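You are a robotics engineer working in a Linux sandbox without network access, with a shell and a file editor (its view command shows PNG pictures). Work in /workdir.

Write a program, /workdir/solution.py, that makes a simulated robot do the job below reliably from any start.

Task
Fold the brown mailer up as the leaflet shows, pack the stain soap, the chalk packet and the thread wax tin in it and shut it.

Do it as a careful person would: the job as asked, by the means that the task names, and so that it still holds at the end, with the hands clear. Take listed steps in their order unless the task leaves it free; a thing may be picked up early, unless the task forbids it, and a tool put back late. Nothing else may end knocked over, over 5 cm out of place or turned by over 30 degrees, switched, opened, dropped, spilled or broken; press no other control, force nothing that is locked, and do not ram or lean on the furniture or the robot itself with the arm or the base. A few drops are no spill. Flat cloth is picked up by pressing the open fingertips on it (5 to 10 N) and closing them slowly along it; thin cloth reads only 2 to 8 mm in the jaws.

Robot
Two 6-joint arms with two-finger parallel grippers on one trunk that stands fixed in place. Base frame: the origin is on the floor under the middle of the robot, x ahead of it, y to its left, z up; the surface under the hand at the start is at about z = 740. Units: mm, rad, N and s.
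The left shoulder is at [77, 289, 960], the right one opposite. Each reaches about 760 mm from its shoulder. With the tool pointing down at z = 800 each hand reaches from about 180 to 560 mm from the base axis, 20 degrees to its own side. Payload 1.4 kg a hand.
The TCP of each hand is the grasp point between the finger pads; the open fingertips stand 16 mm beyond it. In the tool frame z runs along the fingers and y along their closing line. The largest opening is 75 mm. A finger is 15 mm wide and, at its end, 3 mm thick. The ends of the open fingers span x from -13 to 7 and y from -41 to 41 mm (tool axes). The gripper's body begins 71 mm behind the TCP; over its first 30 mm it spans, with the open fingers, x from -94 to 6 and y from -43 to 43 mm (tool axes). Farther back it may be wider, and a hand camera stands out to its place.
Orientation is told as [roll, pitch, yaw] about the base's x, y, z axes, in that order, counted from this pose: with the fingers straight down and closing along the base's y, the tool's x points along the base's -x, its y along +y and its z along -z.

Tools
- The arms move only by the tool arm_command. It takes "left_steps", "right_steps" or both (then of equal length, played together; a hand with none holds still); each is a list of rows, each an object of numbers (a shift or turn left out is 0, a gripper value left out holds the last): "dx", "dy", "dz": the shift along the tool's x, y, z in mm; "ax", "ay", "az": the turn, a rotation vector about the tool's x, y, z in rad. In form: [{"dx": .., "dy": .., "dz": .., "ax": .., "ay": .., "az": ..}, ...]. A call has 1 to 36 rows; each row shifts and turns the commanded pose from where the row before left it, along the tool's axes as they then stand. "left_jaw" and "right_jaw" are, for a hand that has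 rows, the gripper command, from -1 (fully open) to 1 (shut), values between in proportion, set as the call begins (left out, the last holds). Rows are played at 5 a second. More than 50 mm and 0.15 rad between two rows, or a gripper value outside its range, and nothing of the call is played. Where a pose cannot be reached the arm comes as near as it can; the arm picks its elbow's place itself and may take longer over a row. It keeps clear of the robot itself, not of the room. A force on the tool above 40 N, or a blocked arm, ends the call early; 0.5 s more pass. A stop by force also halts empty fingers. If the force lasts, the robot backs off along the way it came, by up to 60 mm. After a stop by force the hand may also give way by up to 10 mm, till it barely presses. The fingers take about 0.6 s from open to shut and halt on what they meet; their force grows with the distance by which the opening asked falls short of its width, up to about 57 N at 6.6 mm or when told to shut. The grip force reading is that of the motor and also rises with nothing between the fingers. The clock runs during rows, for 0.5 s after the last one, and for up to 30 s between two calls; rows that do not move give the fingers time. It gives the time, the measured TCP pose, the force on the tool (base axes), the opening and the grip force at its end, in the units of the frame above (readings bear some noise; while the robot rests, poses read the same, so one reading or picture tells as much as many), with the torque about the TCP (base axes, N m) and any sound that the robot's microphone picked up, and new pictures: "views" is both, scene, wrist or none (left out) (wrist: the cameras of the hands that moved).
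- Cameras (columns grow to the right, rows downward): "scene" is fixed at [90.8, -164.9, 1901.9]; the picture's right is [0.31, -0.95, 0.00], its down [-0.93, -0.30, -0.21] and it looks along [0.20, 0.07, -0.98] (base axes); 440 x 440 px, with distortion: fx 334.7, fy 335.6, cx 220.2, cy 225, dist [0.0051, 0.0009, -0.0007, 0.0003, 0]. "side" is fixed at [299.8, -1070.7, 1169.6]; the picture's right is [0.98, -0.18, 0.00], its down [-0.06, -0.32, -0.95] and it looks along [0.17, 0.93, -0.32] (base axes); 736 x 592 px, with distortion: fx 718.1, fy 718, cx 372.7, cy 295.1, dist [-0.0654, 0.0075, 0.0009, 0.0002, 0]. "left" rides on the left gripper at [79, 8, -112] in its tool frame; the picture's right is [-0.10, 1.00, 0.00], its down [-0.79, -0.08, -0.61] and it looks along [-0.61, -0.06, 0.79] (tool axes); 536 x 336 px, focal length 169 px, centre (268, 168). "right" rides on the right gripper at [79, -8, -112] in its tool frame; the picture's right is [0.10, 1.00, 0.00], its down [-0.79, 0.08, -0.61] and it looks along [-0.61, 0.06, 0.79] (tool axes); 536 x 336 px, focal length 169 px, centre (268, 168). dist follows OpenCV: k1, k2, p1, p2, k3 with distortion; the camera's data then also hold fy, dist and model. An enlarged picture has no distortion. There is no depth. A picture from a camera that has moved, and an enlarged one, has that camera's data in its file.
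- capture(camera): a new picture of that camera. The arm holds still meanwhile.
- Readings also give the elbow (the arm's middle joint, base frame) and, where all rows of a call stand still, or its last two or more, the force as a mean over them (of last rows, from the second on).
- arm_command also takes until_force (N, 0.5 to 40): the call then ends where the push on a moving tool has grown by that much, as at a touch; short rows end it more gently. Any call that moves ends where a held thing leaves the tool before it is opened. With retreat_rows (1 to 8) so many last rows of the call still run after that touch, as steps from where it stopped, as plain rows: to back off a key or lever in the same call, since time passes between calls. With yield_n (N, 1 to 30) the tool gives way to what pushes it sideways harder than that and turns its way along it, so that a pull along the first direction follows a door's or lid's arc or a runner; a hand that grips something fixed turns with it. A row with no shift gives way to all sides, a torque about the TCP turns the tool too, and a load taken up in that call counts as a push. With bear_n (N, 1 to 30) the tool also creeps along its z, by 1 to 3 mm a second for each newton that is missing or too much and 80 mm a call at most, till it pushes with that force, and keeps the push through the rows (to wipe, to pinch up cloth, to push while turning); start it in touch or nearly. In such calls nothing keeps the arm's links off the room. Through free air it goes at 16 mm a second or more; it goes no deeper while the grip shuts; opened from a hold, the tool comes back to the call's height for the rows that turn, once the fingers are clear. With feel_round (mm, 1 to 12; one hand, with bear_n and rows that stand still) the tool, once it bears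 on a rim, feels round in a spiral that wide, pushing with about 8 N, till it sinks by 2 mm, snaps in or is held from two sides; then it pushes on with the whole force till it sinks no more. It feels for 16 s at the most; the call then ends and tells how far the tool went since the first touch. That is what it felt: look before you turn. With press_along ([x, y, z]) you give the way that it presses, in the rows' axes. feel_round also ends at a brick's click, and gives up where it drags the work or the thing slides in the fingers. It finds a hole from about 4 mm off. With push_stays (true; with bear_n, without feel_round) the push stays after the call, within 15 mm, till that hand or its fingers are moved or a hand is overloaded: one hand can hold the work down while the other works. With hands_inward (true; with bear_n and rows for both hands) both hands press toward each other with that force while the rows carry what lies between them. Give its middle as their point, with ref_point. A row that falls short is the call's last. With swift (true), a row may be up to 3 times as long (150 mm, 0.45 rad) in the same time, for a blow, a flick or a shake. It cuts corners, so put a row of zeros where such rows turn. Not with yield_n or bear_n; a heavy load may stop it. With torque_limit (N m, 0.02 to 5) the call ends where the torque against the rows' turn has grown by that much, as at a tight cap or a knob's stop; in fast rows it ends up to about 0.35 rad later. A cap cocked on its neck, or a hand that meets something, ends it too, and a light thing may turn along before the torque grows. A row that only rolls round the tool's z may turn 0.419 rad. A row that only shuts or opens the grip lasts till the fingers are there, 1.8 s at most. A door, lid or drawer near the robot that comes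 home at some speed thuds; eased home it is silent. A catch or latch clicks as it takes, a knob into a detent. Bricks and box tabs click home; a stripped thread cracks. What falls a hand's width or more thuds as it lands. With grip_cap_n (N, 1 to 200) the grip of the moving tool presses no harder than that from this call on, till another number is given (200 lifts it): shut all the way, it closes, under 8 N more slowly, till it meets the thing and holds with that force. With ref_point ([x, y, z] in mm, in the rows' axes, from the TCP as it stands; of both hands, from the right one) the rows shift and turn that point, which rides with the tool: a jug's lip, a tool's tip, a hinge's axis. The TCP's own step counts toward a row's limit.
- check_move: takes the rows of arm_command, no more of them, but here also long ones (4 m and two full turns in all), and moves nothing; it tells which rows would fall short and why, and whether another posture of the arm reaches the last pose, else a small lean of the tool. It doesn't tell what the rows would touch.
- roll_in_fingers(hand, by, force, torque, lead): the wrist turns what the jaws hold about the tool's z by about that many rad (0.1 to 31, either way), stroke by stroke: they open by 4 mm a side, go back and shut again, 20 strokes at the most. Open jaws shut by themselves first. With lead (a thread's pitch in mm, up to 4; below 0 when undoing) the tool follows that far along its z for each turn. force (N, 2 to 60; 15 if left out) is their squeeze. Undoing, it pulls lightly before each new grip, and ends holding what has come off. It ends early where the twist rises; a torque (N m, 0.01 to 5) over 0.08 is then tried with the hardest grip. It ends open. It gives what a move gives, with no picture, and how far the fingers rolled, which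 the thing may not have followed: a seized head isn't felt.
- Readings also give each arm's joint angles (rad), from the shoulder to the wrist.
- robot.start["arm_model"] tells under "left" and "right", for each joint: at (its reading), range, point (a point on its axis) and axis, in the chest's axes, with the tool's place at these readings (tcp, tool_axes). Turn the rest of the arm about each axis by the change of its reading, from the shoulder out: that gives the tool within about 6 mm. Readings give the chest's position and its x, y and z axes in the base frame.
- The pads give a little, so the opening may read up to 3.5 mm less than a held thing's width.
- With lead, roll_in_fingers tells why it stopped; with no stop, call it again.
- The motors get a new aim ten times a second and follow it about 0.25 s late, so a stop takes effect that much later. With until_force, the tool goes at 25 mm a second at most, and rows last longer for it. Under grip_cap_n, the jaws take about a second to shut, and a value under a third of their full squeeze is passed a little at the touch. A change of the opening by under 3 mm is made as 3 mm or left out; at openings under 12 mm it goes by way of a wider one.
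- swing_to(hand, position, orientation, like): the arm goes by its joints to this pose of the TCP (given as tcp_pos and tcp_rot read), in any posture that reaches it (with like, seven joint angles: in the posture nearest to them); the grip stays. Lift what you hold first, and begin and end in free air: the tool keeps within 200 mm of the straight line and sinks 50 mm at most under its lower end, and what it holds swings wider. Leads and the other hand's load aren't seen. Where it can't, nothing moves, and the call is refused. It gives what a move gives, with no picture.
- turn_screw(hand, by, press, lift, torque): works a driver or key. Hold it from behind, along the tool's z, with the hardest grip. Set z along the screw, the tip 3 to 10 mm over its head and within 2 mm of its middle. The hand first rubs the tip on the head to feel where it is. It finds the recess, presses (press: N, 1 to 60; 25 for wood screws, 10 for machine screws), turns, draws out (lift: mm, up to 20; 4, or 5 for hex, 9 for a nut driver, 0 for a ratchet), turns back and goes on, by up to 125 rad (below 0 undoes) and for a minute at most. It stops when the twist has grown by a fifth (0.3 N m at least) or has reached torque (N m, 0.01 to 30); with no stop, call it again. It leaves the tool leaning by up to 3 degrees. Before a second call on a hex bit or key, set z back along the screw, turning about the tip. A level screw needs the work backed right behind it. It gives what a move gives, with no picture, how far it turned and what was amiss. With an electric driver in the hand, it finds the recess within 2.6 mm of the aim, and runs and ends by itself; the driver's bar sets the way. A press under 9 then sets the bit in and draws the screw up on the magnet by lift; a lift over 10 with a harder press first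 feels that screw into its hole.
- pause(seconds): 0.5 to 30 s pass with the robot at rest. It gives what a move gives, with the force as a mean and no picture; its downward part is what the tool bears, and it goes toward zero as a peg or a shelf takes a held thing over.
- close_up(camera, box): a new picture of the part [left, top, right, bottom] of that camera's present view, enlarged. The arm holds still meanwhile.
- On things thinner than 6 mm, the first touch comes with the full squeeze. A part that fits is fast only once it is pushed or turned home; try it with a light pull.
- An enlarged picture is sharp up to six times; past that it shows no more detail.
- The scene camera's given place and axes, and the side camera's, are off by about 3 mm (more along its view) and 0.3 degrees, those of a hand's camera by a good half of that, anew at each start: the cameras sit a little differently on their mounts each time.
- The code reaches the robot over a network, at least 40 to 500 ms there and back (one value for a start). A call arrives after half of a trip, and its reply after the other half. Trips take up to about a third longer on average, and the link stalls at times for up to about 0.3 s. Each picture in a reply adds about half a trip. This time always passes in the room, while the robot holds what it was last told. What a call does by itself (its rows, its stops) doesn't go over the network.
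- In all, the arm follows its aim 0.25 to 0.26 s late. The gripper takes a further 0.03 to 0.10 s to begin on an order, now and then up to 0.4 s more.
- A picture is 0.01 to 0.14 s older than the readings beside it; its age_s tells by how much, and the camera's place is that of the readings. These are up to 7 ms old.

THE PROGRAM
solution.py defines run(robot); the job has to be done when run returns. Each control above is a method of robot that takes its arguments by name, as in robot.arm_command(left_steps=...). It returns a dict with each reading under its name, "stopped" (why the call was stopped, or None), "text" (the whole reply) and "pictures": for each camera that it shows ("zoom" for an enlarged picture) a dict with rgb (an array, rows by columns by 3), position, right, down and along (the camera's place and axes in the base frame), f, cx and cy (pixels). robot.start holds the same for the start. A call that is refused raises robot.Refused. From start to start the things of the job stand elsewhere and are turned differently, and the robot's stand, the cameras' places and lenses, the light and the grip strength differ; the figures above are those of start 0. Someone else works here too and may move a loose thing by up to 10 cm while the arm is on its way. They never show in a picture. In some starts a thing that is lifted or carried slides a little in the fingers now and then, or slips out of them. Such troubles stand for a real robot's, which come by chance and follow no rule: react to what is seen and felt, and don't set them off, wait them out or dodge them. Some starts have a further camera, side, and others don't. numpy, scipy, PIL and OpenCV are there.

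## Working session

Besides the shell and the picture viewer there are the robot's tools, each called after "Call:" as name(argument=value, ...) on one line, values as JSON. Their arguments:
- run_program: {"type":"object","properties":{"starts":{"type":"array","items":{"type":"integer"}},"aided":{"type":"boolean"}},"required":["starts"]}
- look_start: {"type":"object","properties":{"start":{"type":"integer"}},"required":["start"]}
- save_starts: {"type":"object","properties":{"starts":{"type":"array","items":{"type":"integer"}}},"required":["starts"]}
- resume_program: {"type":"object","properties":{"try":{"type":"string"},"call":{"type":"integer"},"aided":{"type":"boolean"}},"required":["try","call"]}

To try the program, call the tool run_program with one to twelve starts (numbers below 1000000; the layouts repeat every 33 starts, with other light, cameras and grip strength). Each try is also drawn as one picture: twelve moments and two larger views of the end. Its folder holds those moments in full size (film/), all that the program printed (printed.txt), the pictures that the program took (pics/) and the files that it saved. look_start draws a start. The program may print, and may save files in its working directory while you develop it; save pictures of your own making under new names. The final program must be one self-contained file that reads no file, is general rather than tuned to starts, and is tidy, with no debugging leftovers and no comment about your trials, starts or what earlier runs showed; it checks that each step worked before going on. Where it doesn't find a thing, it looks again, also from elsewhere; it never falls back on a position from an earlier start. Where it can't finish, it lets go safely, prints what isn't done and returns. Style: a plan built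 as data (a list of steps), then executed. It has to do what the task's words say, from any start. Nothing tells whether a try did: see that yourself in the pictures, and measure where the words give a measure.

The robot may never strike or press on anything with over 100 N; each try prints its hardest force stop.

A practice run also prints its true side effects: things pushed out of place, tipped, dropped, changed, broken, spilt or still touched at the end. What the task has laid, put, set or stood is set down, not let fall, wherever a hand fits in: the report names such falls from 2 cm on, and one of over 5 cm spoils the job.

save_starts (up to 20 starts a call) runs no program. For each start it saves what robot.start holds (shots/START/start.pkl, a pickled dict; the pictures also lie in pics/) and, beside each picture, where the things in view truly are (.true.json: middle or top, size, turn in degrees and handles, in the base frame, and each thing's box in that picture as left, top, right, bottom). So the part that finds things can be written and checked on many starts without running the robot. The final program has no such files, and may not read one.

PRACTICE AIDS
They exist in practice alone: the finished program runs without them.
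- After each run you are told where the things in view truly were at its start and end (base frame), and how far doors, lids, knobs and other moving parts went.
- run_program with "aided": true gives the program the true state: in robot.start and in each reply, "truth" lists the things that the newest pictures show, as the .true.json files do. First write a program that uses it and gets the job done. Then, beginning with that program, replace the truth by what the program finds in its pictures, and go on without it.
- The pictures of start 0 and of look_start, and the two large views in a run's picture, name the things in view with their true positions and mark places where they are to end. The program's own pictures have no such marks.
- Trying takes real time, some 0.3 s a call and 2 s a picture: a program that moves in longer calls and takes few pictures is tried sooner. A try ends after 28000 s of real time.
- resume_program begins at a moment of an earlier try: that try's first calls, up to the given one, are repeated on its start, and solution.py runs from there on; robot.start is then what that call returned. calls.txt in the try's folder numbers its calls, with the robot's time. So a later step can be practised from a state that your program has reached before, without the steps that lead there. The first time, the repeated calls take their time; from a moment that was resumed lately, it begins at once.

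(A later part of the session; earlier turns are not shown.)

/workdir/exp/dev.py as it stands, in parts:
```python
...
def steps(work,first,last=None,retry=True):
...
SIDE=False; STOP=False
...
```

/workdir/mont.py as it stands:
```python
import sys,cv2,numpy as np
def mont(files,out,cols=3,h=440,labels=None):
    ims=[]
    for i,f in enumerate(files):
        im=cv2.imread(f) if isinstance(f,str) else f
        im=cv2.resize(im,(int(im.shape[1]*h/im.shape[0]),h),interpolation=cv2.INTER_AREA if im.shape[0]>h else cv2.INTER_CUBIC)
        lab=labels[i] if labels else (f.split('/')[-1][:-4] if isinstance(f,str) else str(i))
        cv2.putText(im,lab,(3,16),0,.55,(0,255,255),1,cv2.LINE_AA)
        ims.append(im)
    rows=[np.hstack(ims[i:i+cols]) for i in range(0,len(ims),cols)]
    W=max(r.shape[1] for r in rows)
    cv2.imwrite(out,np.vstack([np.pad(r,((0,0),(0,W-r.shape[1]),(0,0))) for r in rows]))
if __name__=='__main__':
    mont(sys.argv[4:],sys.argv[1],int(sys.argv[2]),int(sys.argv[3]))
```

```bash
cd /workdir; cat src/70_fold.py
```

```text
# ---- folding. A crease keeps about six tenths of the angle that it is bent to, so each is bent well beyond its aim.

def fold_front(work):
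    """Lift the front wall by its edge, get a fingertip under it and bend it far over."""
    body, hand, x, finger = work.body, "right", 42, vec(0, -15, 0)
    work.hold("left", (-12, 28), pointing(14, -25, -X), 25)
    steep, slant = pointing(-5, 6, -X), pointing(-8, 25, -X)

    def edge(angle, across, inward, off=0):
        return work.against("front", (x, -132 - off, 0), {"front": angle}, steep, finger, across, inward)

    def face(angle, across=0, inward=0):
        depth, bend = np.interp(angle, (60, 90), (8, 14)), np.radians(min(angle - 65, 0))
        spot = (x, depth * np.cos(bend) - 130.5, depth * np.sin(bend))
        return work.against("front", spot, {"front": angle}, slant, finger, across, inward)

    body.travel({hand: [work.tip((x, -145, 80), steep, finger)]}, jaws={hand: 30})
    if work.catch(hand, (x, -130.5), Y, steep, finger):
        body.move({hand: [work.tip((x, -131, 0), steep, finger, (0, 9, -4))]})
        body.move({hand: [edge(4, 2, 9), edge(14, 3, 9), edge(30, 4, 7)]}, 2)
        body.move({hand: [edge(30, 0, 0), edge(5, 0, 0, 10)]}, 8)
    body.move({hand: [work.tip((x, -138, 0), slant, finger, -2 * Z), face(6, 0, 1), face(8, 1.5, 5), face(20, 4, 5),
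                      face(35, 4.5, 3)]}, 3)
    body.move({hand: [face(a, 4.3, 2.5) for a in range(48, 149, 10)]}, 8)
    body.robot.pause(seconds=15)
    body.move({hand: [face(a) for a in range(140, 59, -10)]}, 10)
    work.shape["front"] = 83
    for h in (hand, "left"):
        work.withdraw(h)
    work.look("front")


def raise_back(work):
    """Lift the tuck's edge, get a fingertip under it and raise tuck, lid and back wall together."""
    body, hand, x, finger, steep = work.body, "left", -10, vec(5, 20, 0), pointing(28, -10, -X)

    def edge(back, lid, across, inward, off=0):
        angles = {"back": back, "lid": lid, "tuck": min(lid / 3, 6)}
        return work.against("tuck", (x, 313 + off, 0), angles, steep, finger, across, inward)

    def slant(back):
        return pointing(*along(back, [(0, 28, -30), (40, 27, -30), (80, 25, -35), (140, 25, -15)]), -X)

    def face(back, across=0, inward=0, depth=32):
        angles = {"back": back, "lid": np.interp(back, (0, 14, 26, 40, 140), (10, 25, 40, 45, 46)), "tuck": 3}
        bend = np.radians(min(sum(angles.values()) - 60, 0))
        spot = (x, 313 - depth * np.cos(bend), depth * np.sin(bend))
        return work.against("tuck", spot, angles, slant(back), finger, across, inward)

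    body.travel({hand: [work.tip((x, 335, 80), steep, finger)]}, jaws={hand: 40})
    work.hold("right", (0, -12), pointing(0, 25, -Y), 25)
    if work.catch(hand, (x, 313), -Y, steep, finger):
        body.move({hand: [edge(0, 0, -4, 8), edge(0, 0, -1, 8)]})
        body.move({hand: [edge(*row) for row in ((1, 1, 0.5, 7), (3, 3, 1, 7), (6, 6, 1.2, 7), (10, 11, 1.5, 7),
                                                 (12, 15, 1.3, 6.5), (11, 27, 1.3, 6.5), (10, 38, 1.3, 6.5))]}, 5)
        body.move({hand: [edge(10, 38, 0, 2), edge(6, 28, 0, 1, 3), edge(2, 16, 0, 0, 8), edge(0, 4, 0, 0, 15)]}, 10)
    work.shape["lid"] = 10
    work.withdraw("right")
    work.hold("right", (215, 0), pointing(0, 32, -Y))
    body.move({hand: [work.tip((x, 325, 5), slant(0), finger), work.tip((x, 300, 3), slant(0), finger, -2 * Y)]}, 8)
    body.move({hand: [face(a, 1.3, np.interp(a, (2, 20), (2, 0.3))) for a in (2, *range(5, 41, 5))]}, 10)
    body.move({hand: [face(a, 1.3, 0.3) for a in range(45, 101, 5)]}, 15)
    body.move({hand: [face(a) for a in range(95, 34, -10)] + [face(35, depth=-25), face(30, depth=-45)]})
    work.shape.update(back=46, lid=22, tuck=1)
    body.travel({hand: [work.tip((-120, 320, 190), pointing(20, -20, -X))]})
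    work.withdraw("right")
    work.look("back")


def fold_back(work):
    """Bend the raised back wall far over, pushing on the lid just above it."""
    body, hand, first = work.body, "left", work.shape["back"]

    def face(back, across=0, inward=0, off=2, height=38):
        r = pointing(*along(back, [(45, 38, -62), (145, 20, -15)]), -X)
        return work.against("lid", (20, 130 + height, -off), {"back": back, "lid": 22}, r, across=across, inward=inward)

    work.hold("right", (215, 0), pointing(0, 32, -Y))
    body.travel({hand: [work.tip((-120, 320, 190), pointing(20, -20, -X)), work.tip((0, 260, 125), pointing(33, -45, -X))]},
                jaws={hand: 0})
    body.move({hand: [face(first - 10, off=30, height=50), face(first - 8, off=10)]}, 30)
    body.move({hand: [face(a, np.interp(a - first, (0, 40), (0.5, 2.7)), 1) for a in spaced(first, 152, 10)]}, 10)
    body.robot.pause(seconds=15)
    body.move({hand: [face(a) for a in range(145, 64, -10)]
               + [face(65, off=30, height=40), work.tip((-20, 220, 140), pointing(33, -35, -X))]}, 20)
    work.shape.update(back=83, lid=24)
    body.travel({hand: [work.tip((-200, 260, 200), pointing(10, -5, -X))]})
    work.withdraw("right")
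    work.look("front", "back", "lid")


def place_mailer(work):
    """Take the mailer by its front wall and slide it to where it faces the robot."""
    body, hand, goal = work.body, "left", working_place(work.table)
    spot, r = work.panel("front")((-45, -100, 1.5)), pointing(12, 90 - work.shape["front"], -X)
    body.travel({hand: [work.tip((-205, -20, 215), r), work.tip(spot - 90 * r[:, 2], r)]}, jaws={hand: 44})
    body.follow(hand, [work.tip(spot - back * r[:, 2], r) for back in (45, 15, 0)], 15)
    body.grip(hand, 0, rest=5, grip_cap_n=25)
    if not 0.8 < work.arms[hand].width < 6:
        raise Failed("the front wall is not between the fingers")
    waypoints = []
    for work.box in slide_path(work.box, goal, wrap(goal.yaw - work.box.yaw)):
        waypoints.append(work.tip(spot, r, force=-2 * Z))
    body.move({hand: waypoints}, 12)
    work.withdraw(hand, 70, 44)
    body.move({hand: [work.tip((-170, -85, 150), r)]})
    work.look("front", "back", "lid")
    if np.linalg.norm(work.box.p - goal.p) > 25 or abs(wrap(work.box.yaw - goal.yaw)) > 6:
        raise Failed("the mailer does not face the robot")


# an ear's angle, and the hand's lean and camera for it
EAR_HANDS = {"back": [(-6, -48, -2, -80), (35, -48, 15, -105), (80, -46, 32, -130), (145, -45, 40, -150)],
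             "front": [(-6, -28, 24, -160), (35, -30, 22, -165), (80, -35, 12, -160), (145, -42, 2, -168)]}


def fold_ear(work, hand, wall):
    """Sweep an ear in, pushing low down so that its wall is not tipped."""
    body, s, name = work.body, side(hand), f"{hand} {wall} ear"
    spot = (144 * s, 75.5) if wall == "back" else (147 * s, -75.5)

    def face(angle, across=0, off=6):
        return work.against(name, (*spot, -off), {name: angle}, leaning(hand, *along(angle, EAR_HANDS[wall])), across=across)

    first = work.shape[name]
    start = face(first, off=20)
    body.move({hand: [start.shifted(work.box.r @ (50 * s, 0, 25))]}, 40, jaws={hand: 0})
    body.follow(hand, [start, face(first, off=13), face(first, 0.3)]
                + [face(a, np.interp(a, (40, 110), (1.2, 1.6))) for a in spaced(first + 12, 150, 10.5)])
    end = face(75, off=22)
    body.move({hand: [face(a) for a in range(150, 79, -10)] + [end, end.shifted(-50 * end.pose.r[:, 2])]}, 15)
    work.shape[name] = 82


def fold_ears(work, hand):
    s, holder = side(hand), other(hand)
    work.hold(holder, (-155 * s, -10), leaning(hand, 31, 7, -60))
    for wall, gate in (("back", work.tip((260 * s, -20, 120), leaning(hand, -40, 0))),
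                       ("front", work.tip((200 * s, -90, 120), leaning(hand, -25, 22, -150)))):
        work.body.travel({hand: [gate]}, jaws={hand: 0})
        fold_ear(work, hand, wall)
    work.body.travel({hand: [work.tip((260 * s, -20, 140), leaning(hand, -31, 7, -120))]})
    work.withdraw(holder)
    work.look("front", "back", "lid")


def open_lid(work):
    """Stand the back wall upright by pressing its left ear down, and bend the lid back out of the way."""
    body, slant, first = work.body, leaning("left", -22, 28, -170), work.shape["back"]

    def ear(back, force=0, above=0):
        return work.tip(work.panel("left back ear", {"back": back})((-145, 118.5 + above, 1.5)), slant, force=-force * Z)

    def face(lid, force=0, off=3):
        r = pointing(-20, np.interp(lid, (-50, 25), (48, 56)), -Y)
        return work.against("lid", (40, 240, CARD + off), {"lid": lid}, r, across=-force)

    gates = {"left": work.tip((-190, -20, 130), slant), "right": work.tip((170, -30, 170), pointing(-20, 48, -Y))}
    body.travel({"left": [gates["left"], ear(first, above=35)]}, jaws={"left": 0})
    body.follow("left", [ear(first, above=20), ear(first, above=10)])
    body.move({"left": [ear(first), ear((first + 90) / 2, 2), ear(91, 4), ear(92, 14)]}, 5)
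    lid = work.shape["lid"]
    work.shape["back"] = 90
    body.travel({"right": [gates["right"], face(lid, off=45)]}, jaws={"right": 0})
    body.follow("right", [face(lid, off=15)] + [face(a, 1.3) for a in spaced(lid - 8, -35, 10)], 15)
    body.move({"right": [face(a, off=8) for a in range(-35, 16, 10)] + [face(20, off=30), gates["right"]]}, 20)
    body.move({"left": [ear(90), ear(90, above=25), gates["left"]]})
    work.shape.update(back=82, lid=-6)
    work.look("back", "lid")


def roll_side(work, hand):
    """Raise a side flap, curl it over the ears, squeeze it shut low down and press its tabs home with the palm."""
    body, s, arm = work.body, side(hand), work.arms[hand]
    finger, steep = vec(0, -20 * s, 0), leaning(hand, -10, 3)

    def flap(outer, curl):
        return {f"{hand} outer": outer, f"{hand} top": curl / 2, f"{hand} inner": curl / 2}

    def edge(outer, curl, across, inward, off=0):
        return work.against(f"{hand} inner", (s * (246 + off), -8, 0), flap(outer, curl), steep, finger, across, inward)

    def face(outer, curl):
        y, *lean = along(outer + curl, [(20, -10, -38, 5), (60, -10, -35.3, 15), (140, 12, -30, 42)])
        return work.against(f"{hand} inner", (234 * s, y, outer / 12 - 12), flap(outer, curl), leaning(hand, *lean), across=1.3)

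    def astride(x, z, opening, lean=0, force=0):
        return work.tip((s * x, 15, z), leaning(hand, lean, 43), (0, s * opening / 2, 0), -force * Z)

    def palm(force):
        return work.tip((100 * s, -47, 73), leaning(hand, 0, 43), (6, 0, -87), -force * Z)

    work.pinch_front(other(hand), 20)
    body.travel({hand: [work.tip((270 * s, -8, 70), steep, finger)]}, jaws={hand: 40})
    if work.catch(hand, (246 * s, -8), -s * X, steep, finger):
        body.move({hand: [edge(0, 0, -4, 8), edge(0, 0, -1, 8)]})
        body.move({hand: [edge(*row) for row in ((1, 2, 0.5, 7), (3, 6, 1, 7), (6, 12, 1.3, 6.5), (9, 22, 1.5, 6),
                                                 (11, 35, 1.5, 5.5), (12, 50, 1.5, 5))]}, 4)
        body.move({hand: [edge(12, 50, 0, 1.5), edge(7, 36, 0, 0.5, 3), edge(3, 22, 0, 0, 10), edge(0, 15, 0, 0, 25)]}, 10)
    low = leaning(hand, -38, 5)
    body.move({hand: [work.tip((275 * s, -10, 15), low)]}, 15, jaws={hand: 0})
    body.follow(hand, [work.tip((255 * s, -10, 5), low), work.tip((238 * s, -10, 5), low, force=-s * X)])
    body.follow(hand, [face(*row) for row in ((8, 22), (18, 28), (30, 33), (45, 38), (60, 42), (75, 46), (88, 52))])
    for opening in (24, 48, 68):
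        body.move({hand: [astride(64, 117, opening, -28, 1)]}, 10, jaws={hand: opening})
    for row in ((54, 104, 68, -25, 2), (48, 90, 66, -23, 3), (47, 74, 64, -20, 4), (53, 59, 56, -16, 4),
                (62, 46, 46, -10, 3), (64, 32, 44, -4, 2), (63, 22, 44, -2, 2)):
        body.follow(hand, [astride(*row)], jaws={hand: row[2]})
    body.move({hand: [astride(76, 21, 30)]}, jaws={hand: 30}, rest=2)
    body.move({hand: [astride(94, 21, 9)]}, 6, jaws={hand: 0}, rest=5)
    if not 6 < arm.width < 12:
        raise Failed(f"the {hand} side wall does not fold shut")
    body.grip(hand, 9, rest=5)
    body.move({hand: [palm(10)]}, 6)
    for force in (18, 26, 30, 33):
        body.move({hand: [palm(force)]}, rest=2)
        if np.linalg.norm(arm.force) > 31:
            break
    work.shape.update(flap(90, 180), **{f"{hand} front ear": 90, f"{hand} back ear": 90}, back=88)
    work.withdraw(hand, 80, 44)
    work.withdraw(other(hand), 60, 44)
    work.look("lid")


def fold_wing(work, hand):
    """Sweep a wing in with shut fingertips, then pinch it against the lid."""
    body, s, name, first = work.body, side(hand), f"{hand} wing", work.shape["lid"]

    def face(angle, lid, opening=0, force=0, off=2):
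        r = pointing(-55 * s, np.interp(angle, (0, 60, 130), (6, 4, -2)), Z)
        finger = (0, -np.sign(r[1, 1]) * opening / 2, 0)
        return work.against(name, (134.3 * s, 202.6, -off), {name: angle, "lid": lid}, r, finger, force)

    gate = work.tip((230 * s, 0, 170), pointing(-45 * s, 5, Z))
    start = face(0, first, off=22)
    work.pinch_front(other(hand), 15)
    body.travel({hand: [gate, start.shifted(work.box.r @ (50 * s, 0, 10))]}, jaws={hand: 0})
    body.follow(hand, [start, face(0, first, off=10), face(0, first + 4, 0, 1)]
                + [face(a, np.interp(a, (0, 30, 80), (first + 6, first + 10, 2)), 0, 2.5) for a in range(15, 76, 15)])
    for opening in (20, 40, 58):
        body.move({hand: [face(75, 2, opening, 2.5)]}, jaws={hand: opening})
    for angle, opening in ((90, 56), (105, 50), (120, 42), (135, 35), (150, 27)):
        body.follow(hand, [face(angle, 0, opening, 2.5 * np.sin(np.radians(angle)))], jaws={hand: opening})
    body.move({hand: [face(166, -2, 12, off=0)]}, jaws={hand: 12}, rest=5)
    for angle, opening in ((150, 30), (130, 44), (105, 58)):
        body.move({hand: [face(angle, 0, opening, off=4)]}, jaws={hand: opening})
    end = face(85, 0, 58, off=10)
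    body.move({hand: [end, end.shifted(work.box.r @ (70 * s, -10, 20))]})
    work.shape[name] = 94
    body.travel({hand: [gate]})
    work.withdraw(other(hand), 60, 44)
    work.look("lid")


def hold_side(work, hand):
    """Press the mailer on the table by the top of a side wall, clear of the lid's way."""
    s, r = side(hand), leaning(hand, -36, 5)
    top = vec(102 * s, 0, 72)
    work.body.travel({hand: [work.tip((220 * s, -30, 170), r), work.tip(top + (25 * s, 0, 45), r)]}, jaws={hand: 0})
    work.body.follow(hand, [work.tip(top + height * Z, r) for height in (25, 14, 6)])
    work.body.move({hand: [work.tip(top, r), work.tip(top, r, force=-18 * Z)]}, 5)


def fold_tuck(work, hand):
    """Pinch the tuck from above and turn it to a right angle."""
    body, first = work.body, work.shape["lid"]

    def pinch(lid, tuck, height=30, torque=0):
        pose = work.panel("tuck", {"lid": lid, "tuck": tuck})
        way = work.tip(pose((45 * side(hand), 250 + height, 1.5)), pose.r @ turn(X, -90) @ leaning(hand, -15, 0, 0))
        return Waypoint(way.pose, torque=work.box.r @ X * torque)

    astride = [pinch(first, 30, height).shifted(work.box.r @ (0, 12, 5)) for height in (100, 80, 55, 32)]
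    body.travel({hand: [work.tip((200 * side(hand), -10, 250), leaning(hand, -20, 35, -60)), astride[0]]}, jaws={hand: 70})
    body.follow(hand, astride[1:])
    body.move({hand: [pinch(first, 30)]}, jaws={hand: 0}, rest=3)
    if not 0.8 < work.arms[hand].width < 6:
        raise Failed("the tuck is not between the fingers")
    body.move({hand: [pinch(np.interp(t, (30, 100), (first, -20)), t, torque=250) for t in range(40, 101, 10)]})
    body.move({hand: [pinch(np.interp(t, (50, 100), (first, -20)), t) for t in range(100, 49, -10)]})
    body.grip(hand, 40)
    body.move({hand: [pinch(first, 50, 60), pinch(first, 50, 95)]})
    work.shape.update(lid=max(first, -2), tuck=42)


def shut_lid(work, hand):
    """Bring the lid down by its tuck, steer the tuck inside the front wall with a finger each side of its crease, and press."""
    body, depth = work.body, 39
    hold_side(work, other(hand))
    fold_tuck(work, hand)

    def push(lid, tuck, force=True, depth=depth, off=1, lean=None):
        pose = work.panel("tuck", {"lid": lid, "tuck": tuck})
        across, bend = force * np.interp(tuck, (50, 100), (0, 240)) / depth, np.radians(tuck)
        down = (force * np.interp(lid, (-8, 30), (30, 210)) - across * (depth + 119 * np.cos(bend))) / (119 * np.sin(bend))
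        return work.tip(pose((0, 250 + depth, -off)), leaning(hand, -15, lean or 23, 0), (0, 31 * side(hand), 0),
                        pose.r @ (0, max(down, -0.6 * across), across))

    def cage(lid, tuck):
        flap, cover = (work.panel(name, {"lid": lid, "tuck": tuck}) for name in ("tuck", "lid"))
        r = leaning(hand, -12, np.interp(lid, (26, 47, 68), (14, 22, 34)), 0)
        point, normal, closing = flap((0, 250 + depth, 0)), cover.r[:, 2], -side(hand) * r[:, 1]
        opening = (cover((0, 200, 0)) - point) @ normal / (closing @ normal)
        lever = cover.inverse()(point + opening * closing)[1] - 130.6
        force = 200 / depth * (flap.r[:, 2] - normal * 119 * np.cos(np.radians(tuck)) / lever)
        return work.tip(point, r, (0, side(hand) * opening / 2, 0), force), opening

    def top(lid, opening, lean, force):
        return work.against("lid", (0, 217, 0), {"lid": lid}, leaning(hand, -12, lean, 0), (0, -side(hand) * opening / 2, 0), force)

    lid, tuck = work.shape["lid"], work.shape["tuck"] + 6
    body.move({hand: [push(lid, tuck, False, 80, 16, 38)]}, jaws={hand: 60})
    body.follow(hand, [push(lid, tuck, False, 60, 16, 33), push(lid, tuck, False, off=13, lean=26), push(lid, tuck, False, off=5)]
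                + [push(*row) for row in ((2, 50), (5, 62), (9, 74), (14, 84), (20, 92), (26, 99))])
    for row in ((28, 100), (34, 105), (40, 110), (47, 114), (54, 117), (59, 117), (64, 116), (68, 113)):
        waypoint, opening = cage(*row)
        body.follow(hand, [waypoint], jaws={hand: opening})
    for row in ((69, 44, 30, 3.5), (70, 54, 22, 3.5), (71, 66, 20, 4)):
        body.move({hand: [top(*row)]}, jaws={hand: row[1]})
    body.follow(hand, [top(lid, 66, 20, 4.5) for lid in (76, 81, 86, 90)])
    body.move({hand: [top(90, 66, 20, 10)]}, rest=3)
    work.shape.update(lid=90, tuck=90)
    for h in (hand, other(hand)):
        work.withdraw(h, 70)
    work.look("lid")
```

```bash
cd /workdir; cat build.py exp/dev.py exp/fed.py exp/all.py last.sh tools/off.py; ls runs | tail -20; ls runs/059_start14
```

```text
#!/usr/bin/env python3
"""build.py EXPERIMENT [CHECKPOINT.pkl]: assemble a development solution.py; build.py final: the program itself"""
import sys,glob,base64,zlib,pickle
src=''.join(open(f).read() for f in sorted(glob.glob('src/[1-9]*.py')))
state=None
if len(sys.argv)>2:
    raw=open(sys.argv[2],'rb').read(); state=base64.b64encode(zlib.compress(raw)).decode()
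    print('try',sys.argv[2].split('/')[-2],'call',pickle.loads(raw)[0])
out=src if sys.argv[1]=='final' else src+open('exp/dev.py').read()+f'\nSTATE={state!r}\n'+open(f'exp/{sys.argv[1]}.py').read()
compile(out,'solution.py','exec'); open('solution.py','w').write(out)

# ---- development harness
import pickle, base64, zlib, traceback, time as _time
np.set_printoptions(precision=1, suppress=True, linewidth=220)
_SNAP=[0]; TAG=['']
def log(*a):
    open('log.txt','a').write(' '.join(f'{x:.1f}' if isinstance(x,(float,np.floating)) else str(x) for x in a)+'\n')
class Counted:
    def __init__(s,robot,n=0): s._r=robot; s.n=n; s.start=robot.start; s.Refused=robot.Refused; s.last=robot.start; s.pic=robot.start; s.T={}
    def __getattr__(s,name):
        f=getattr(s._r,name)
        def g(**kw):
            r=f(**kw); s.n+=1; s.last=r
            if r.get('pictures'): s.pic=r; s.T.update(things(r))
            extra=[f'{k}: {v}' for k,v in r.items() if not any(w in k for w in ('stops so far','tcp','force','torque','grip_','joint','elbow','chest','time','text','stopped','truth','pictures','taken'))]
            if r.get('stopped'): extra.append(r['stopped'])
            if extra and name!='check_move': log('   note',s.n,extra)
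            return r
        return g
SHORT=lambda n:n.replace("brown mailer ","").replace('left ','L').replace('right ','R').replace(' wall','').replace('wall ','').replace('lid wing','wing').replace('front ear','fe').replace('back ear','be').replace(' flap','')
ORDER='front back Lfe Rfe Lbe Rbe Louter Ltop Linner Router Rtop Rinner lid Lwing Rwing tuck'.split()
LONG={SHORT(n):n for n in PANELS}
def angles_of(T):
    A={SHORT(n):t['now'] for n,t in T.items() if 'now' in t}
    m=T.get('brown mailer')
    if m:
        P={SHORT(n):t for n,t in T.items()}; frame=on_table(*m['centre'][:2],m['yaw'])
        for wall,k in (('back',1),('front',-1)):
            for e,sx in (('L',-1),('R',1)):
                n=e+wall[0]+'e'
                if wall not in A and n in P:
                    c=frame.inverse()(P[n]['centre']); G=np.arange(0,170,2.)
                    A[wall]=G[np.argmin([np.linalg.norm((panel_poses(Pose(),{wall:g,LONG[n]:A[n]})[LONG[n]]((sx*128.7,k*96.6,1.5))-c)[1:]) for g in G])]
    return A
def snap(tag,rgb):
    cv2.imwrite(f's{_SNAP[0]:03d}_{tag.replace(" ","_")}.jpg',rgb[:,:,::-1]); _SNAP[0]+=1
def report(work,tag,T):
    A=angles_of(T); m=T.get('brown mailer'); out=''
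    if m:
        out='box %.0f %.0f %.0f tilt %d'%(*m['centre'][:2],m['yaw'],m['tilt'])
        if work.box: out+=' err %.1f %.1f %.1f'%(*(work.box.p[:2]-m['centre'][:2]),wrap(work.box.yaw-m['yaw']))
    items=[]
    for it in ITEMS:
        if it.name in T and work.box and np.abs(work.box.inverse()(T[it.name]['centre'])[:2]).max()<130:
            t=T[it.name]; fr=on_table(*m['centre'][:2],m['yaw']) if m else work.box
            items.append('%s(%.0f %.0f %.0f y%.0f t%d)'%(it.name.split()[-1],*fr.inverse()(t['centre']),wrap(t['yaw']-fr.yaw),t['tilt']))
    log(f'[{work.body.robot.n}] {tag}:',' '.join(f'{k}={A[k]:.0f}'+(f'({work.shape[LONG[k]]:.0f})' if abs(A[k]-work.shape[LONG[k]])>3.5 else '') for k in ORDER if k in A and (abs(A[k])>1.5 or work.shape[LONG[k]])),'|',out,*items)
    return A
def things(r): return {t['name']:t for t in r.get('truth',[])}
def side_picture(work,tag,point=None,size=460):
    b=work.body
    if 'side' not in work.sidecam: return {}
    v=View(work.sidecam['side']);m=work.box((0,20,70)) if point is None else point;u=v.project(m);k=size/2*v.focal[0]/v.pose.inverse()(m)[2]
    H,W=v.rgb.shape[:2];k=min(k,H/1.6-1);u=np.clip(u,[k,k*.8],[W-k,H-k*.8])
    r=b.robot.close_up(camera='side',box=[int(u[0]-k),int(u[1]-k*.8),int(u[0]+k),int(u[1]+k*.8)])
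    snap(tag,r['pictures']['zoom']['rgb']); return things(r)
def truth(work,tag='',side=True,scene=True):
    T={}
    if scene or 'side' not in work.sidecam: v=work.body.view('scene',work.box(cuboid((-230,-120,0),(230,200,0)))); T=things(work.body.robot.pic); snap(tag,v.rgb)
    if side: T.update(side_picture(work,tag))
    return report(work,tag,T)
def keep(work,tag,views,T,before=None):
    pickle.dump(dict(tag=tag,views=[dict(png=cv2.imencode('.png',v.rgb)[1],focal=v.focal,centre=v.centre,dist=v.dist,p=v.pose.p,r=v.pose.r) for v in views],before=before,box=work.box and (work.box.p,work.box.yaw),shape=dict(work.shape),truth=T,angles={LONG[k]:v for k,v in angles_of(T).items()}),open(f'look_{work.body.robot.n:04d}.pkl','wb'))
def where(work,*hands,tag=''):
    for h in hands:
        a=work.arms[h];p=a.pose()
        log('   ',tag,h[0],'tip',work.box.inverse()(p.p),'miss',work.box.r.T@(p.p-a.goal.p),'read',-work.box.r.T@a.force,'felt',work.box.r.T@a.felt(),'w',a.width)
_look=Work.look
def strip(views,h=330): return np.hstack([cv2.resize(v.rgb,(v.rgb.shape[1]*h//v.rgb.shape[0],h),interpolation=cv2.INTER_AREA) for v in views])
def look(self,*loose,**k):
    r=self.body.robot; r.T={}; before=(self.box.p,self.box.yaw,dict(self.shape),loose); self.views=[]
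    try: return _look(self,*loose,**k)
    finally:
        if self.views:
            T=r.T; snap(TAG[0],strip(self.views))
            if SIDE and self.shape['front']: T.update(side_picture(self,TAG[0]))
            keep(self,TAG[0],self.views,T,before); A=report(self,TAG[0],T)
            if FEED: self.shape.update({LONG[k]:v for k,v in A.items() if LONG[k] in loose})
Work.look=look
FEED=False
_find=find_item
def find_item(view,item,*a,**k):
    p=_find(view,item,*a,**k); r=WORK[0].body.robot; t=things(r.pic).get(item.name); cam=list(r.pic['pictures'])[0]
    log(f'    [{r.n}] {cam} {item.name}:',None if p is None else '%.0f %.0f %.0f'%(*p.p[:2],p.yaw),'' if not t else 'true %.0f %.0f %.0f y%.0f t%d'%(*t['centre'],t['yaw'],t['tilt']))
    if cam in HANDS: keep(WORK[0],'wrist '+item.name,[view],things(r.pic))
    return p
WORK=[None]
def enc(o):
    if isinstance(o,Item): return ('@item',o.name)
    if isinstance(o,Counted): return None
    if isinstance(o,list) and o and isinstance(o[0],View): return []
    if isinstance(o,TableMap): return ('@obj','TableMap',dict(cell=o.cell,low=o.low))
    if isinstance(o,(Work,Body,Arm,Pose,View,Table)): return ('@obj',type(o).__name__,enc(o.__dict__))
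    if isinstance(o,dict): return {enc(k):enc(v) for k,v in o.items()}
    if isinstance(o,(list,tuple)): return type(o)(enc(v) for v in o)
    if isinstance(o,np.ndarray) and o.ndim==3 and o.size>1e5: return ('@zeros',o.shape,str(o.dtype))
    if isinstance(o,np.ndarray) and o.size>5e4: return ('@half',np.minimum(o,255).astype(np.uint8))
    return o
def dec(o):
    if isinstance(o,tuple) and o and isinstance(o[0],str) and o[0][:1]=='@':
        if o[0]=='@obj': c=globals()[o[1]];x=c.__new__(c);x.__dict__.update(dec(o[2]));return x
        if o[0]=='@zeros': return np.zeros(o[1],o[2])
        if o[0]=='@half': return o[1].astype(float)
        if o[0]=='@item': return next(i for i in ITEMS if i.name==o[1])
    if isinstance(o,dict): return {dec(k):dec(v) for k,v in o.items()}
    if isinstance(o,(list,tuple)): return type(o)(dec(v) for v in o)
    return o
def checkpoint(work,name,nxt):
    pickle.dump((work.body.robot.n,nxt,enc(work)),open(f'ck_{name}.pkl','wb'))
def short_name(entry): return entry[1].__name__+''.join('_'+(a.name.split()[-1] if isinstance(a,Item) else a[0] if isinstance(a,str) else str(len(a))) for a in entry[2:])
def steps(work,first,last=None,retry=True):
    names=[short_name(e) for e in PLAN]
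    a=names.index(first) if first else 0; b=names.index(last)+1 if last else len(PLAN)
    for i in range(a,b):
        TAG[0]=names[i]; checkpoint(work,names[i],names[i])
        if retry:
            if not attempt(work,*PLAN[i]): log('GAVE UP at',names[i]); return False
        else: PLAN[i][1](work,*PLAN[i][2:])
    checkpoint(work,names[b] if b<len(PLAN) else 'end',names[b] if b<len(PLAN) else None)
    log('END time',work.body.robot.last['time'],'calls',work.body.robot.n); return True
_let_go=Work.let_go
def let_go(self):
    log(f'[{self.body.robot.n}] TROUBLE in',TAG[0],':',traceback.format_exc().strip().split('\n')[-1],'@',[f'{f.name}:{f.lineno}' for f in traceback.extract_tb(sys.exc_info()[2])][1:])
    if self.box: where(self,*HANDS); truth(self,'trouble')
    if STOP: raise SystemExit
    _let_go(self)
Work.let_go=let_go
import sys
SIDE=False; STOP=False
def run(robot):
    nxt=None
    if STATE:
        n,nxt,e=pickle.loads(zlib.decompress(base64.b64decode(STATE))); work=dec(e); work.body.robot=Counted(robot,n); work.arms=work.body.arms
    else:
        work=Work(Counted(robot)); work.sidecam={k:v for k,v in robot.start['pictures'].items() if k=='side'}
    WORK[0]=work
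    try: experiment(work,nxt)
    except SystemExit: pass
    except Exception:
        log(traceback.format_exc())
        if work.box: where(work,*HANDS); truth(work,'crash')
FEED=True; STOP=True
def experiment(work,nxt):
    steps(work,nxt)
def experiment(work,nxt):
    steps(work,nxt)
#!/bin/bash
# last.sh [cols] [height] [glob]: newest run's log and a montage of its snapshots
cd /workdir; R=${R:-$(ls -dt runs/*/ | head -1)}; echo $R; cut -c1-260 $R/log.txt | tail -${N:-70}
F=$(ls $R/${3:-s*}.jpg 2>/dev/null); [ -n "$F" ] && python3 mont.py v/a.png ${1:-4} ${2:-330} $F
true
import glob,pickle,sys
for _f in sorted(glob.glob('/workdir/src/[1-9]*.py')): exec(compile(open(_f).read(),_f,'exec'))
np.set_printoptions(precision=1,suppress=True,linewidth=200)
def log(*a): print(*a)
def start(n): return pickle.load(open(f'/workdir/shots/{n}/start.pkl','rb'))
044_start14
045_start14
046_start14
047_start14
048_start14
049_start14
050_start14
051_start14
052_start14
053_start14
054_start14
055_start14
056_start14
057_start14
058_start14
059_start14
059_start5
059_start7
060_start5
061_start5
calls.txt
ck_calibrate_l_5.pkl
ck_calibrate_l_7.pkl
ck_calibrate_r_5.pkl
ck_calibrate_r_7.pkl
ck_clear_table.pkl
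ck_fold_back.pkl
ck_fold_ears_l.pkl
ck_fold_ears_r.pkl
ck_fold_front.pkl
ck_open_lid.pkl
ck_place_mailer.pkl
ck_raise_back.pkl
ck_roll_side_l.pkl
ck_roll_side_r.pkl
ck_slide_blank.pkl
ck_survey.pkl
film
film.png
log.txt
look_0019.pkl
look_0035.pkl
look_0037.pkl
look_0051.pkl
look_0053.pkl
look_0059.pkl
look_0065.pkl
look_0071.pkl
look_0082.pkl
look_0093.pkl
look_0112.pkl
look_0135.pkl
look_0148.pkl
look_0162.pkl
look_0212.pkl
look_0262.pkl
look_0281.pkl
look_0331.pkl
pics
printed.txt
s000_calibrate_l_7.jpg
s001_calibrate_r_7.jpg
s002_clear_table.jpg
s003_slide_blank.jpg
s004_slide_blank.jpg
s005_slide_blank.jpg
s006_calibrate_l_5.jpg
s007_calibrate_r_5.jpg
s008_fold_front.jpg
s009_raise_back.jpg
s010_fold_back.jpg
s011_place_mailer.jpg
s012_fold_ears_r.jpg
s013_fold_ears_l.jpg
s014_open_lid.jpg
s015_roll_side_r.jpg
s016_trouble.jpg
s017_trouble.jpg
solution.py
```

```bash
cd /workdir; cat > exp/fed.py <<'E'
FEED=True; STOP=True; SIDE=True
def experiment(work,nxt):
    steps(work,nxt)
E
python3 build.py fed runs/059_start14/ck_roll_side_r.pkl; cat runs/059_start14/log.txt | cut -c1-220 | tail -22
```

```text
try 059_start14 call 281
[35] calibrate_r_7:  | box 464 -52 4 tilt 0 err -3.4 0.1 -0.3
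    [37] left stain soap: 247 276 72 true 251 278 749 y-108 t0
    [51] left stain soap: 417 469 27 true 410 466 749 y-154 t0
[53] clear_table:  | box 464 -52 4 tilt 0 err -3.4 0.1 -0.3
[59] slide_blank:  | box 418 -42 -17 tilt 0 err -3.6 -0.6 0.3
[65] slide_blank:  | box 394 -31 -27 tilt 0 err -2.9 -0.0 0.3
[71] slide_blank:  | box 387 -24 -28 tilt 0 err -3.7 -0.1 0.5
[82] calibrate_l_5:  | box 387 -24 -28 tilt 0 err -3.8 -0.1 0.5
[93] calibrate_r_5:  | box 387 -24 -28 tilt 0 err -3.7 -0.0 0.5
[112] fold_front: front=82 | box 387 -24 -27 tilt 0 err -3.5 -0.5 -0.2
[135] raise_back: front=82 back=43 lid=25 tuck=1 | box 387 -24 -27 tilt 0 err -3.2 0.6 -0.3
[148] fold_back: front=75(82) back=88(83) lid=27 tuck=1 | box 387 -24 -27 tilt 0 err -6.4 -6.0 -0.2
[162] place_mailer: front=76 tuck=1 | box 385 1 -90 tilt 0 err -0.9 0.1 0.5
[212] fold_ears_r: front=78 back=72(88) Rfe=80 Rbe=78(82) tuck=1 | box 386 0 -90 tilt 0 err -3.2 0.0 -0.1
[262] fold_ears_l: front=78 back=76(72) Lfe=81 Rfe=80 Lbe=80 Rbe=78(82) tuck=1 | box 386 2 -90 tilt 0 err -3.0 -0.9 0.0
[281] open_lid: front=80 back=80 Lfe=81 Rfe=80 Lbe=79 Rbe=78(82) | box 387 1 -90 tilt 0 err -2.4 -0.5 -0.2
   note 320 ['stopped in row 4 (right hand): the held thing left the tool; the commanded pose is now the measured one']
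[331] roll_side_r: front=84 back=80(88) Lfe=81 Rfe=81(90) Rbe=79(90) Router=52(90) Rtop=38(90) Rinner=71(90) tuck=-1 | box 395 1 -93 tilt 0 err -5.4 -41.9 -0.3
[336] TROUBLE in roll_side_l : <run_path>.Failed: the front wall is not between the fingers @ ['roll_side:1410', 'pinch_front:907']
     l tip [-284.2 -128.3  313.6] miss [-0.2 -1.9 13.6] read [-2.  -0.1  3. ] felt [ 47.2  47.  -88.8] w 75.1
     r tip [ 66.7 -70.2  26. ] miss [  8.7  -6.5 -18. ] read [-0.7  0.4 -0.2] felt [ 0.1 -1.1  7.3] w 0.0
[338] trouble: front=82(87) back=78(88) Lfe=80 Rfe=80(90) Lbe=79 Rbe=73(90) Router=40(90) Rtop=38(90) Rinner=69(90) lid=-9 | box 419 46 -96 tilt 0 err -29.4 -86.9 2.7
```

Call:
resume_program(try="059_start14", call=281, aided=true)

```text
start 14: the program ran to its end; ended at 747 s after 58 calls; force stops 1, the hardest at 41 N; side effects: order box front is still touched; picture: runs/062_start14/film.png
truly, at the start (base frame, mm): brown mailer middle [464.0, -52.0, 741.0], turned 4.0 degrees; stain soap middle [251.0, 278.0, 749.0], turned -108.0 degrees; brown mailer inside top [464.0, -48.0, 743.0], turned 4.0 degrees; chalk packet middle [346.0, 364.0, 748.0], turned -63.0 degrees; thread wax tin middle [315.0, -324.0, 748.0], turned 17.0 degrees; brown mailer left lid wing middle [334.0, 131.0, 741.0], turned to 0.0 degrees (shut 90.0, open 0.0); brown mailer left front ear middle [343.0, -154.0, 741.0], turned to -0.0 degrees (shut 90.0, open 0.0); brown mailer left back ear middle [331.0, 35.0, 741.0], turned to 0.0 degrees (shut 90.0, open 0.0); brown mailer left wall top middle [288.0, -63.0, 741.0], turned to 0.0 degrees (shut 90.0, open 0.0); brown mailer left outer wall middle [326.0, -60.0, 741.0], turned to 0.0 degrees (shut 90.0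, open 0.0); brown mailer left inner wall middle [251.0, -65.0, 741.0], turned to 0.0 degrees (shut 90.0, open 0.0); brown mailer lid middle [452.0, 138.0, 741.0], turned to -0.0 degrees (shut 90.0, open 0.0); brown mailer tuck flap middle [446.0, 229.0, 741.0], turned to -0.0 degrees (shut 90.0, open 0.0); brown mailer back wall middle [458.0, 44.0, 741.0], turned to -0.0 degrees (shut 90.0, open 0.0); brown mailer front wall middle [470.0, -147.0, 741.0], turned to 0.0 degrees (shut 90.0, open 0.0); brown mailer right lid wing middle [570.0, 146.0, 741.0], turned to 0.0 degrees (shut 90.0, open 0.0)
truly, at the end (base frame, mm): brown mailer middle [402.0, 4.0, 742.0], turned -90.0 degrees; stain soap middle [410.0, 466.0, 749.0], turned -154.0 degrees; brown mailer inside top [406.0, 4.0, 743.0], turned -90.0 degrees; chalk packet middle [346.0, 364.0, 748.0], turned -63.0 degrees; thread wax tin middle [315.0, -324.0, 748.0], turned 17.0 degrees; brown mailer front wall middle [339.0, 5.0, 776.0], turned to 86.5 degrees (shut 90.0, open 0.0); brown mailer right front ear middle [366.0, -98.0, 776.0], turned to 84.1 degrees (shut 90.0, open 0.0); brown mailer right inner wall middle [402.0, -113.0, 817.0], turned to 71.4 degrees (shut 90.0, open 0.0); brown mailer right outer wall middle [401.0, -121.0, 768.0], turned to 50.7 degrees (shut 90.0, open 0.0); brown mailer right wall top middle [401.0, -143.0, 798.0], turned to 31.6 degrees (shut 90.0, open 0.0); brown mailer right back ear middle [441.0, -101.0, 779.0], turned to 79.7 degrees (shut 90.0, open 0.0); brown mailer back wall middle [469.0, 4.0, 776.0], turned to 81.0 degrees (shut 90.0, open 0.0); brown mailer left front ear middle [367.0, 109.0, 776.0], turned to 80.7 degrees (shut 90.0, open 0.0); brown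 mailer lid middle [492.0, 4.0, 867.0], turned to -8.1 degrees (shut 90.0, open 0.0); brown mailer right lid wing middle [492.0, -114.0, 867.0], turned to 0.0 degrees (shut 90.0, open 0.0); brown mailer left back ear middle [443.0, 109.0, 779.0], turned to 79.0 degrees (shut 90.0, open 0.0)
truly, parts that move: brown mailer left lid wing turns from 90 (shut) to 0 (open) degrees: 0 at the start, 0 to 0.2 on the way, 0 at the end; brown mailer left front ear turns from 90 (shut) to 0 (open) degrees: -0 at the start, -14.2 to 155.2 on the way, 80.7 at the end; brown mailer left back ear turns from 90 (shut) to 0 (open) degrees: 0 at the start, -0.8 to 153.2 on the way, 79 at the end; brown mailer left wall top turns from 90 (shut) to 0 (open) degrees: 0 at the start, 0 to 1.4 on the way, 0.8 at the end; brown mailer left outer wall turns from 90 (shut) to 0 (open) degrees: 0 at the start, -0.1 to 0.6 on the way, 0 at the end; brown mailer left inner wall turns from 90 (shut) to 0 (open) degrees: 0 at the start, 0 to 0 on the way, -0 at the end; brown mailer lid turns from 90 (shut) to 0 (open) degrees: -0 at the start, -36.5 to 48.8 on the way, -8.1 at the end; brown mailer tuck flap turns from 90 (shut) to 0 (open) degrees: -0 at the start, -1 to 6.5 on the way, -0.9 at the end
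Trouble at 'roll the left side wall in': an arm was stopped: stopped in row 7 (right hand): the force on the tool passed its limit at 41 N (the readings are from after the stop); the commanded pose is now the measured one.
```

```bash
cd /workdir; ./last.sh 2 330; sed -n 1,400p runs/062_start14/calls.txt | tail -60 | cut -c1-200; cat old/exp_v1/roll.py
```

```text
runs/062_start14/
   note 319 ['stopped in row 5 (right hand): the held thing left the tool; the commanded pose is now the measured one']
[331] roll_side_r: front=86 back=82(88) Lfe=81 Rfe=83(90) Lbe=79 Rbe=80(90) Router=51(90) Rtop=35(90) Rinner=72(90) | box 389 3 -90 tilt 0 err -3.8 -0.0 -0.4
   note 337 ['stopped in row 7 (right hand): the force on the tool passed its limit at 41 N (the readings are from after the stop); the commanded pose is now the measured one']
[337] TROUBLE in roll_side_l : <run_path>.Failed: an arm was stopped: stopped in row 7 (right hand): the force on the tool passed its limit at 41 N (the readings are from after the stop); the commanded pose is now the measured one @ ['roll_side:1416', 'pinch_f
     l tip [-242.8 -107.6  306.9] miss [0. 0. 0.] read [-0.2  0.3  0.3] felt [ 0.4  0.4 -1.7] w 74.7
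     r tip [ 45.4 -49.9  65.8] miss [0. 0. 0.] read [-1.9  1.6 -7.1] felt [-0.2  0.1 -1.3] w 2.0
[339] trouble: front=87 back=81(88) Lfe=81 Rfe=84(90) Lbe=79 Rbe=80(90) Router=51(90) Rtop=32(90) Rinner=71(90) lid=-8 | box 402 4 -90 tilt 0 err -16.8 -1.0 -0.4
280 640.5 s close_up
281 641.1 s close_up
282 644.0 s arm_command
283 645.6 s arm_command
284 647.1 s arm_command
285 648.5 s arm_command
286 650.6 s arm_command
287 652.9 s arm_command
288 655.6 s arm_command
289 657.7 s arm_command
290 659.6 s arm_command
291 661.7 s arm_command
292 662.9 s arm_command
293 669.0 s arm_command
294 672.1 s arm_command
295 674.0 s arm_command
296 675.5 s arm_command
297 676.9 s arm_command
298 678.3 s arm_command
299 679.8 s arm_command
300 681.5 s arm_command
301 683.4 s arm_command
302 685.1 s arm_command
303 686.8 s arm_command
304 688.7 s arm_command
305 690.1 s arm_command
306 691.4 s arm_command
307 692.7 s arm_command
308 694.0 s arm_command
309 695.3 s arm_command
310 696.6 s arm_command
311 698.4 s arm_command
312 700.2 s arm_command
313 701.4 s arm_command
314 702.5 s arm_command
315 704.7 s arm_command
316 707.0 s arm_command
317 709.0 s arm_command
318 710.7 s arm_command
319 713.3 s arm_command
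320 715.0 s arm_command
321 717.1 s arm_command
322 719.0 s arm_command
323 721.5 s arm_command
324 723.8 s arm_command
325 725.7 s arm_command
326 728.0 s arm_command
327 731.8 s arm_command
328 732.2 s close_up
329 732.7 s close_up
330 733.3 s close_up
331 733.9 s close_up
332 736.9 s arm_command
333 738.7 s arm_command
334 740.1 s arm_command
335 741.4 s arm_command
336 743.3 s arm_command
337 745.9 s arm_command
338 746.2 s close_up
339 746.8 s close_up
def cam(az): return turn(Z,az)@X
def mirror(hand,lx,ly,az):
    s=-own(hand); return pointing(s*lx,ly,cam(az)*vec(s,1,1))
def flap(h,th,ph): return {f'{h} outer':th,f'{h} top':ph/2,f'{h} inner':ph/2}
def hold_wall(job,h,a=82,force=20):
    b=job.body; o=other(h); s=-own(h); r=mirror(h,24,90-a,180)
    spot=panel_poses(Pose(),{'front':a})['front']((-58*s,-104,1.5))
    b.move({o:[job.tip(spot+(-120*s,-15,110),r),job.tip(spot-70*r[:,2],r)]},jaws={o:40},step=40,angle=.13)
    b.follow(o,[job.tip(spot-40*r[:,2],r),job.tip(spot-15*r[:,2],r),job.tip(spot,r)])
    b.grip(o,0); b.move({o:[job.tip(spot,r,force=-force*Z)]}); believe(job,{},front=a)
def start_flap(job,h):
    b=job.body; s=-own(h); finger=vec(0,-20*s,0); r=mirror(h,-10,3,-90)
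    b.move({h:[job.tip((s*270,-8,70),r,finger)]},jaws={h:40},step=40,angle=.13)
    job.catch(h,(s*246,-8),-s*X,r,finger)
    U=lambda th,ph,F,pre,out=0:job.against(f'{h} inner',(s*(246+out),-8,0),flap(h,th,ph),r,finger,F,pre)
    b.move({h:[U(0,0,-4,8),U(0,0,-1,8)]})
    b.move({h:[U(1,2,.5,7),U(3,6,1,7),U(6,12,1.3,6.5),U(9,22,1.5,6),U(11,35,1.5,5.5),U(12,50,1.5,5)]},step=4); truth(job,'lift'); where(job,h)
    b.move({h:[U(12,50,0,1.5),U(7,36,0,.5,3),U(3,22,0,0,10),U(0,15,0,0,25)]},step=10); believe(job,truth(job,'gap',side=False),**{SHORT(k):v for k,v in flap(h,0,14).items()})
def roll(job,h):
    b=job.body; s=-own(h)
    R=lambda th,ph:mirror(h,np.interp(th+ph,[20,140],[-38,-30]),np.interp(th+ph,[20,60,140],[5,15,42]),-90)
    def V(th,ph,F,d,off):
        return job.against(f'{h} inner',(s*(179+d),np.interp(th+ph,[20,60,140],[-10,-10,12]),-off),flap(h,th,ph),R(th,ph),(0,0,0),F,0)
    b.move({h:[job.tip((s*275,-10,15),R(0,14))]},jaws={h:0},step=15)
    b.follow(h,[job.tip((s*255,-10,5),R(0,14)),job.tip((s*238,-10,5),R(0,14),force=-s*X)])
    b.follow(h,[V(th,ph,1.3,55,12-th/12) for th,ph in ((8,22),(18,28),(30,33),(45,38),(60,42),(75,46),(88,52))]); truth(job,'up'); where(job,h)
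    for o in (24,48,68): b.move({h:[G(job,h,64,117,o,-28,1)]},jaws={h:o},step=10)
    for x,z,o,lean,F in ((54,104,68,-25,2),(48,90,66,-23,3),(47,74,64,-20,4),(53,59,56,-16,4),(64,47,43,-11,3),(74,42,32,-6,2)):
        b.follow(h,[G(job,h,x,z,o,lean,F)],jaws={h:o})
        if z in (74,59,47,42): truth(job,f'z{z}',side=False)
    where(job,h); checkpoint(job,'z42')
def G(job,h,x,z,o,lean,F):
    s=-own(h); return job.tip((s*x,15,z),mirror(h,lean,43,-90),vec(0,s*o/2,0),(0,0,-F))
def PALM(job,h,z,F):
    s=-own(h); return job.tip((s*100,-47,z),mirror(h,0,43,-90),vec(6,0,-87),(0,0,-F))
def squeeze(job,h):
    b=job.body
    b.grip(h,20); b.move({h:[G(job,h,85,41,20,0,0)]}); truth(job,'o20',side=False)
    b.grip(h,9,rest=5); b.move({h:[G(job,h,96,41,9,0,0)]}); truth(job,'o9',side=False); where(job,h); log(b.reply[h+'_grip_force']); checkpoint(job,'o9')
    seat(job,h)
def seat(job,h):
    b=job.body
    b.move({h:[PALM(job,h,80,6),PALM(job,h,73,10)]},step=6)
    for F in (18,26,30,33):
        b.move({h:[PALM(job,h,73,F)]},rest=2); truth(job,f'F{F}',side=False); where(job,h)
        if np.linalg.norm(job.arms[h].force)>34: break
    b.move({h:[PALM(job,h,74,0)]},rest=1)
    b.grip(h,30); p=job.arms[h].goal; b.move({h:[p.shifted(30*Z),p.shifted(80*Z-30*p.r[:,2])]}); believe(job,truth(job,'open'),**{SHORT(k):v for k,v in flap(h,90,180).items()})
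def unhold(job,o):
    b=job.body; p=job.arms[o].goal; b.move({o:[p]},step=5); b.grip(o,40); b.move({o:[p.shifted(-60*p.r[:,2])]})
def press_ear(job,h,F=6):
    b=job.body; r=mirror(h,-22,28,-170); a0=job.shape['back']; s=-own(h)
    def P(a,F,up=0):
        p=panel_poses(Pose(),{**job.shape,'back':a})[h+' back ear']((145*s,61.5+57+up,1.5))
        return job.tip(p,r,force=-F*Z)
    b.move({h:[job.tip((150*s,-40,130),r),P(a0,0,35)]},jaws={h:0},step=40,angle=.13)
    b.follow(h,[P(a0,0,20),P(a0,0,10)])
    b.move({h:[P(a0,0,0),P((a0+90)/2,2),P(91,4),P(92,F)]},step=5); believe(job,truth(job,'press',side=False),back=90); where(job,h)
def lid_back(job,to=-35):
    b=job.body; h='left'; r=mirror(h,-22,28,-170); a0=job.shape['back']
    def P(a,F,up=0):
        p=panel_poses(Pose(),{**job.shape,'back':a})['left back ear']((-145,61.5+57+up,1.5))
        return job.tip(p,r,force=-F*Z)
    b.move({h:[job.tip((-190,-20,130),r),P(a0,0,35)]},jaws={h:0},step=40,angle=.13)
    b.follow(h,[P(a0,0,20),P(a0,0,10)])
    b.move({h:[P(a0,0,0),P((a0+90)/2,2),P(91,4),P(92,14)]},step=5); believe(job,truth(job,'press',side=False),back=90); where(job,h)
    h='right'; R=lambda a:pointing(-20,np.interp(a,[-50,25],[48,56]),-Y)
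    def U(a,F,off=3): return job.against('lid',(40,240,CARD+off),{'lid':a},R(a),(0,0,0),-F)
    a0=job.shape['lid']
    b.move({h:[job.tip((170,-30,170),R(-50)),U(a0,0,45)]},jaws={h:0},step=40,angle=.13)
    b.follow(h,[U(a0,0,15)]+[U(a,1.3) for a in range(15,to-1,-10)],step=15); truth(job,'lid'); where(job,h,'left')
    b.move({h:[U(a,0,8) for a in range(to,16,10)]+[U(20,0,30),job.tip((170,-30,170),R(-50))]},step=20); believe(job,truth(job,'lidrel',side=False),lid=-5)
    b.move({'left':[P(90,0),P(90,0,25),job.tip((-190,-20,130),r)]}); believe(job,truth(job,'free',side=False))
```

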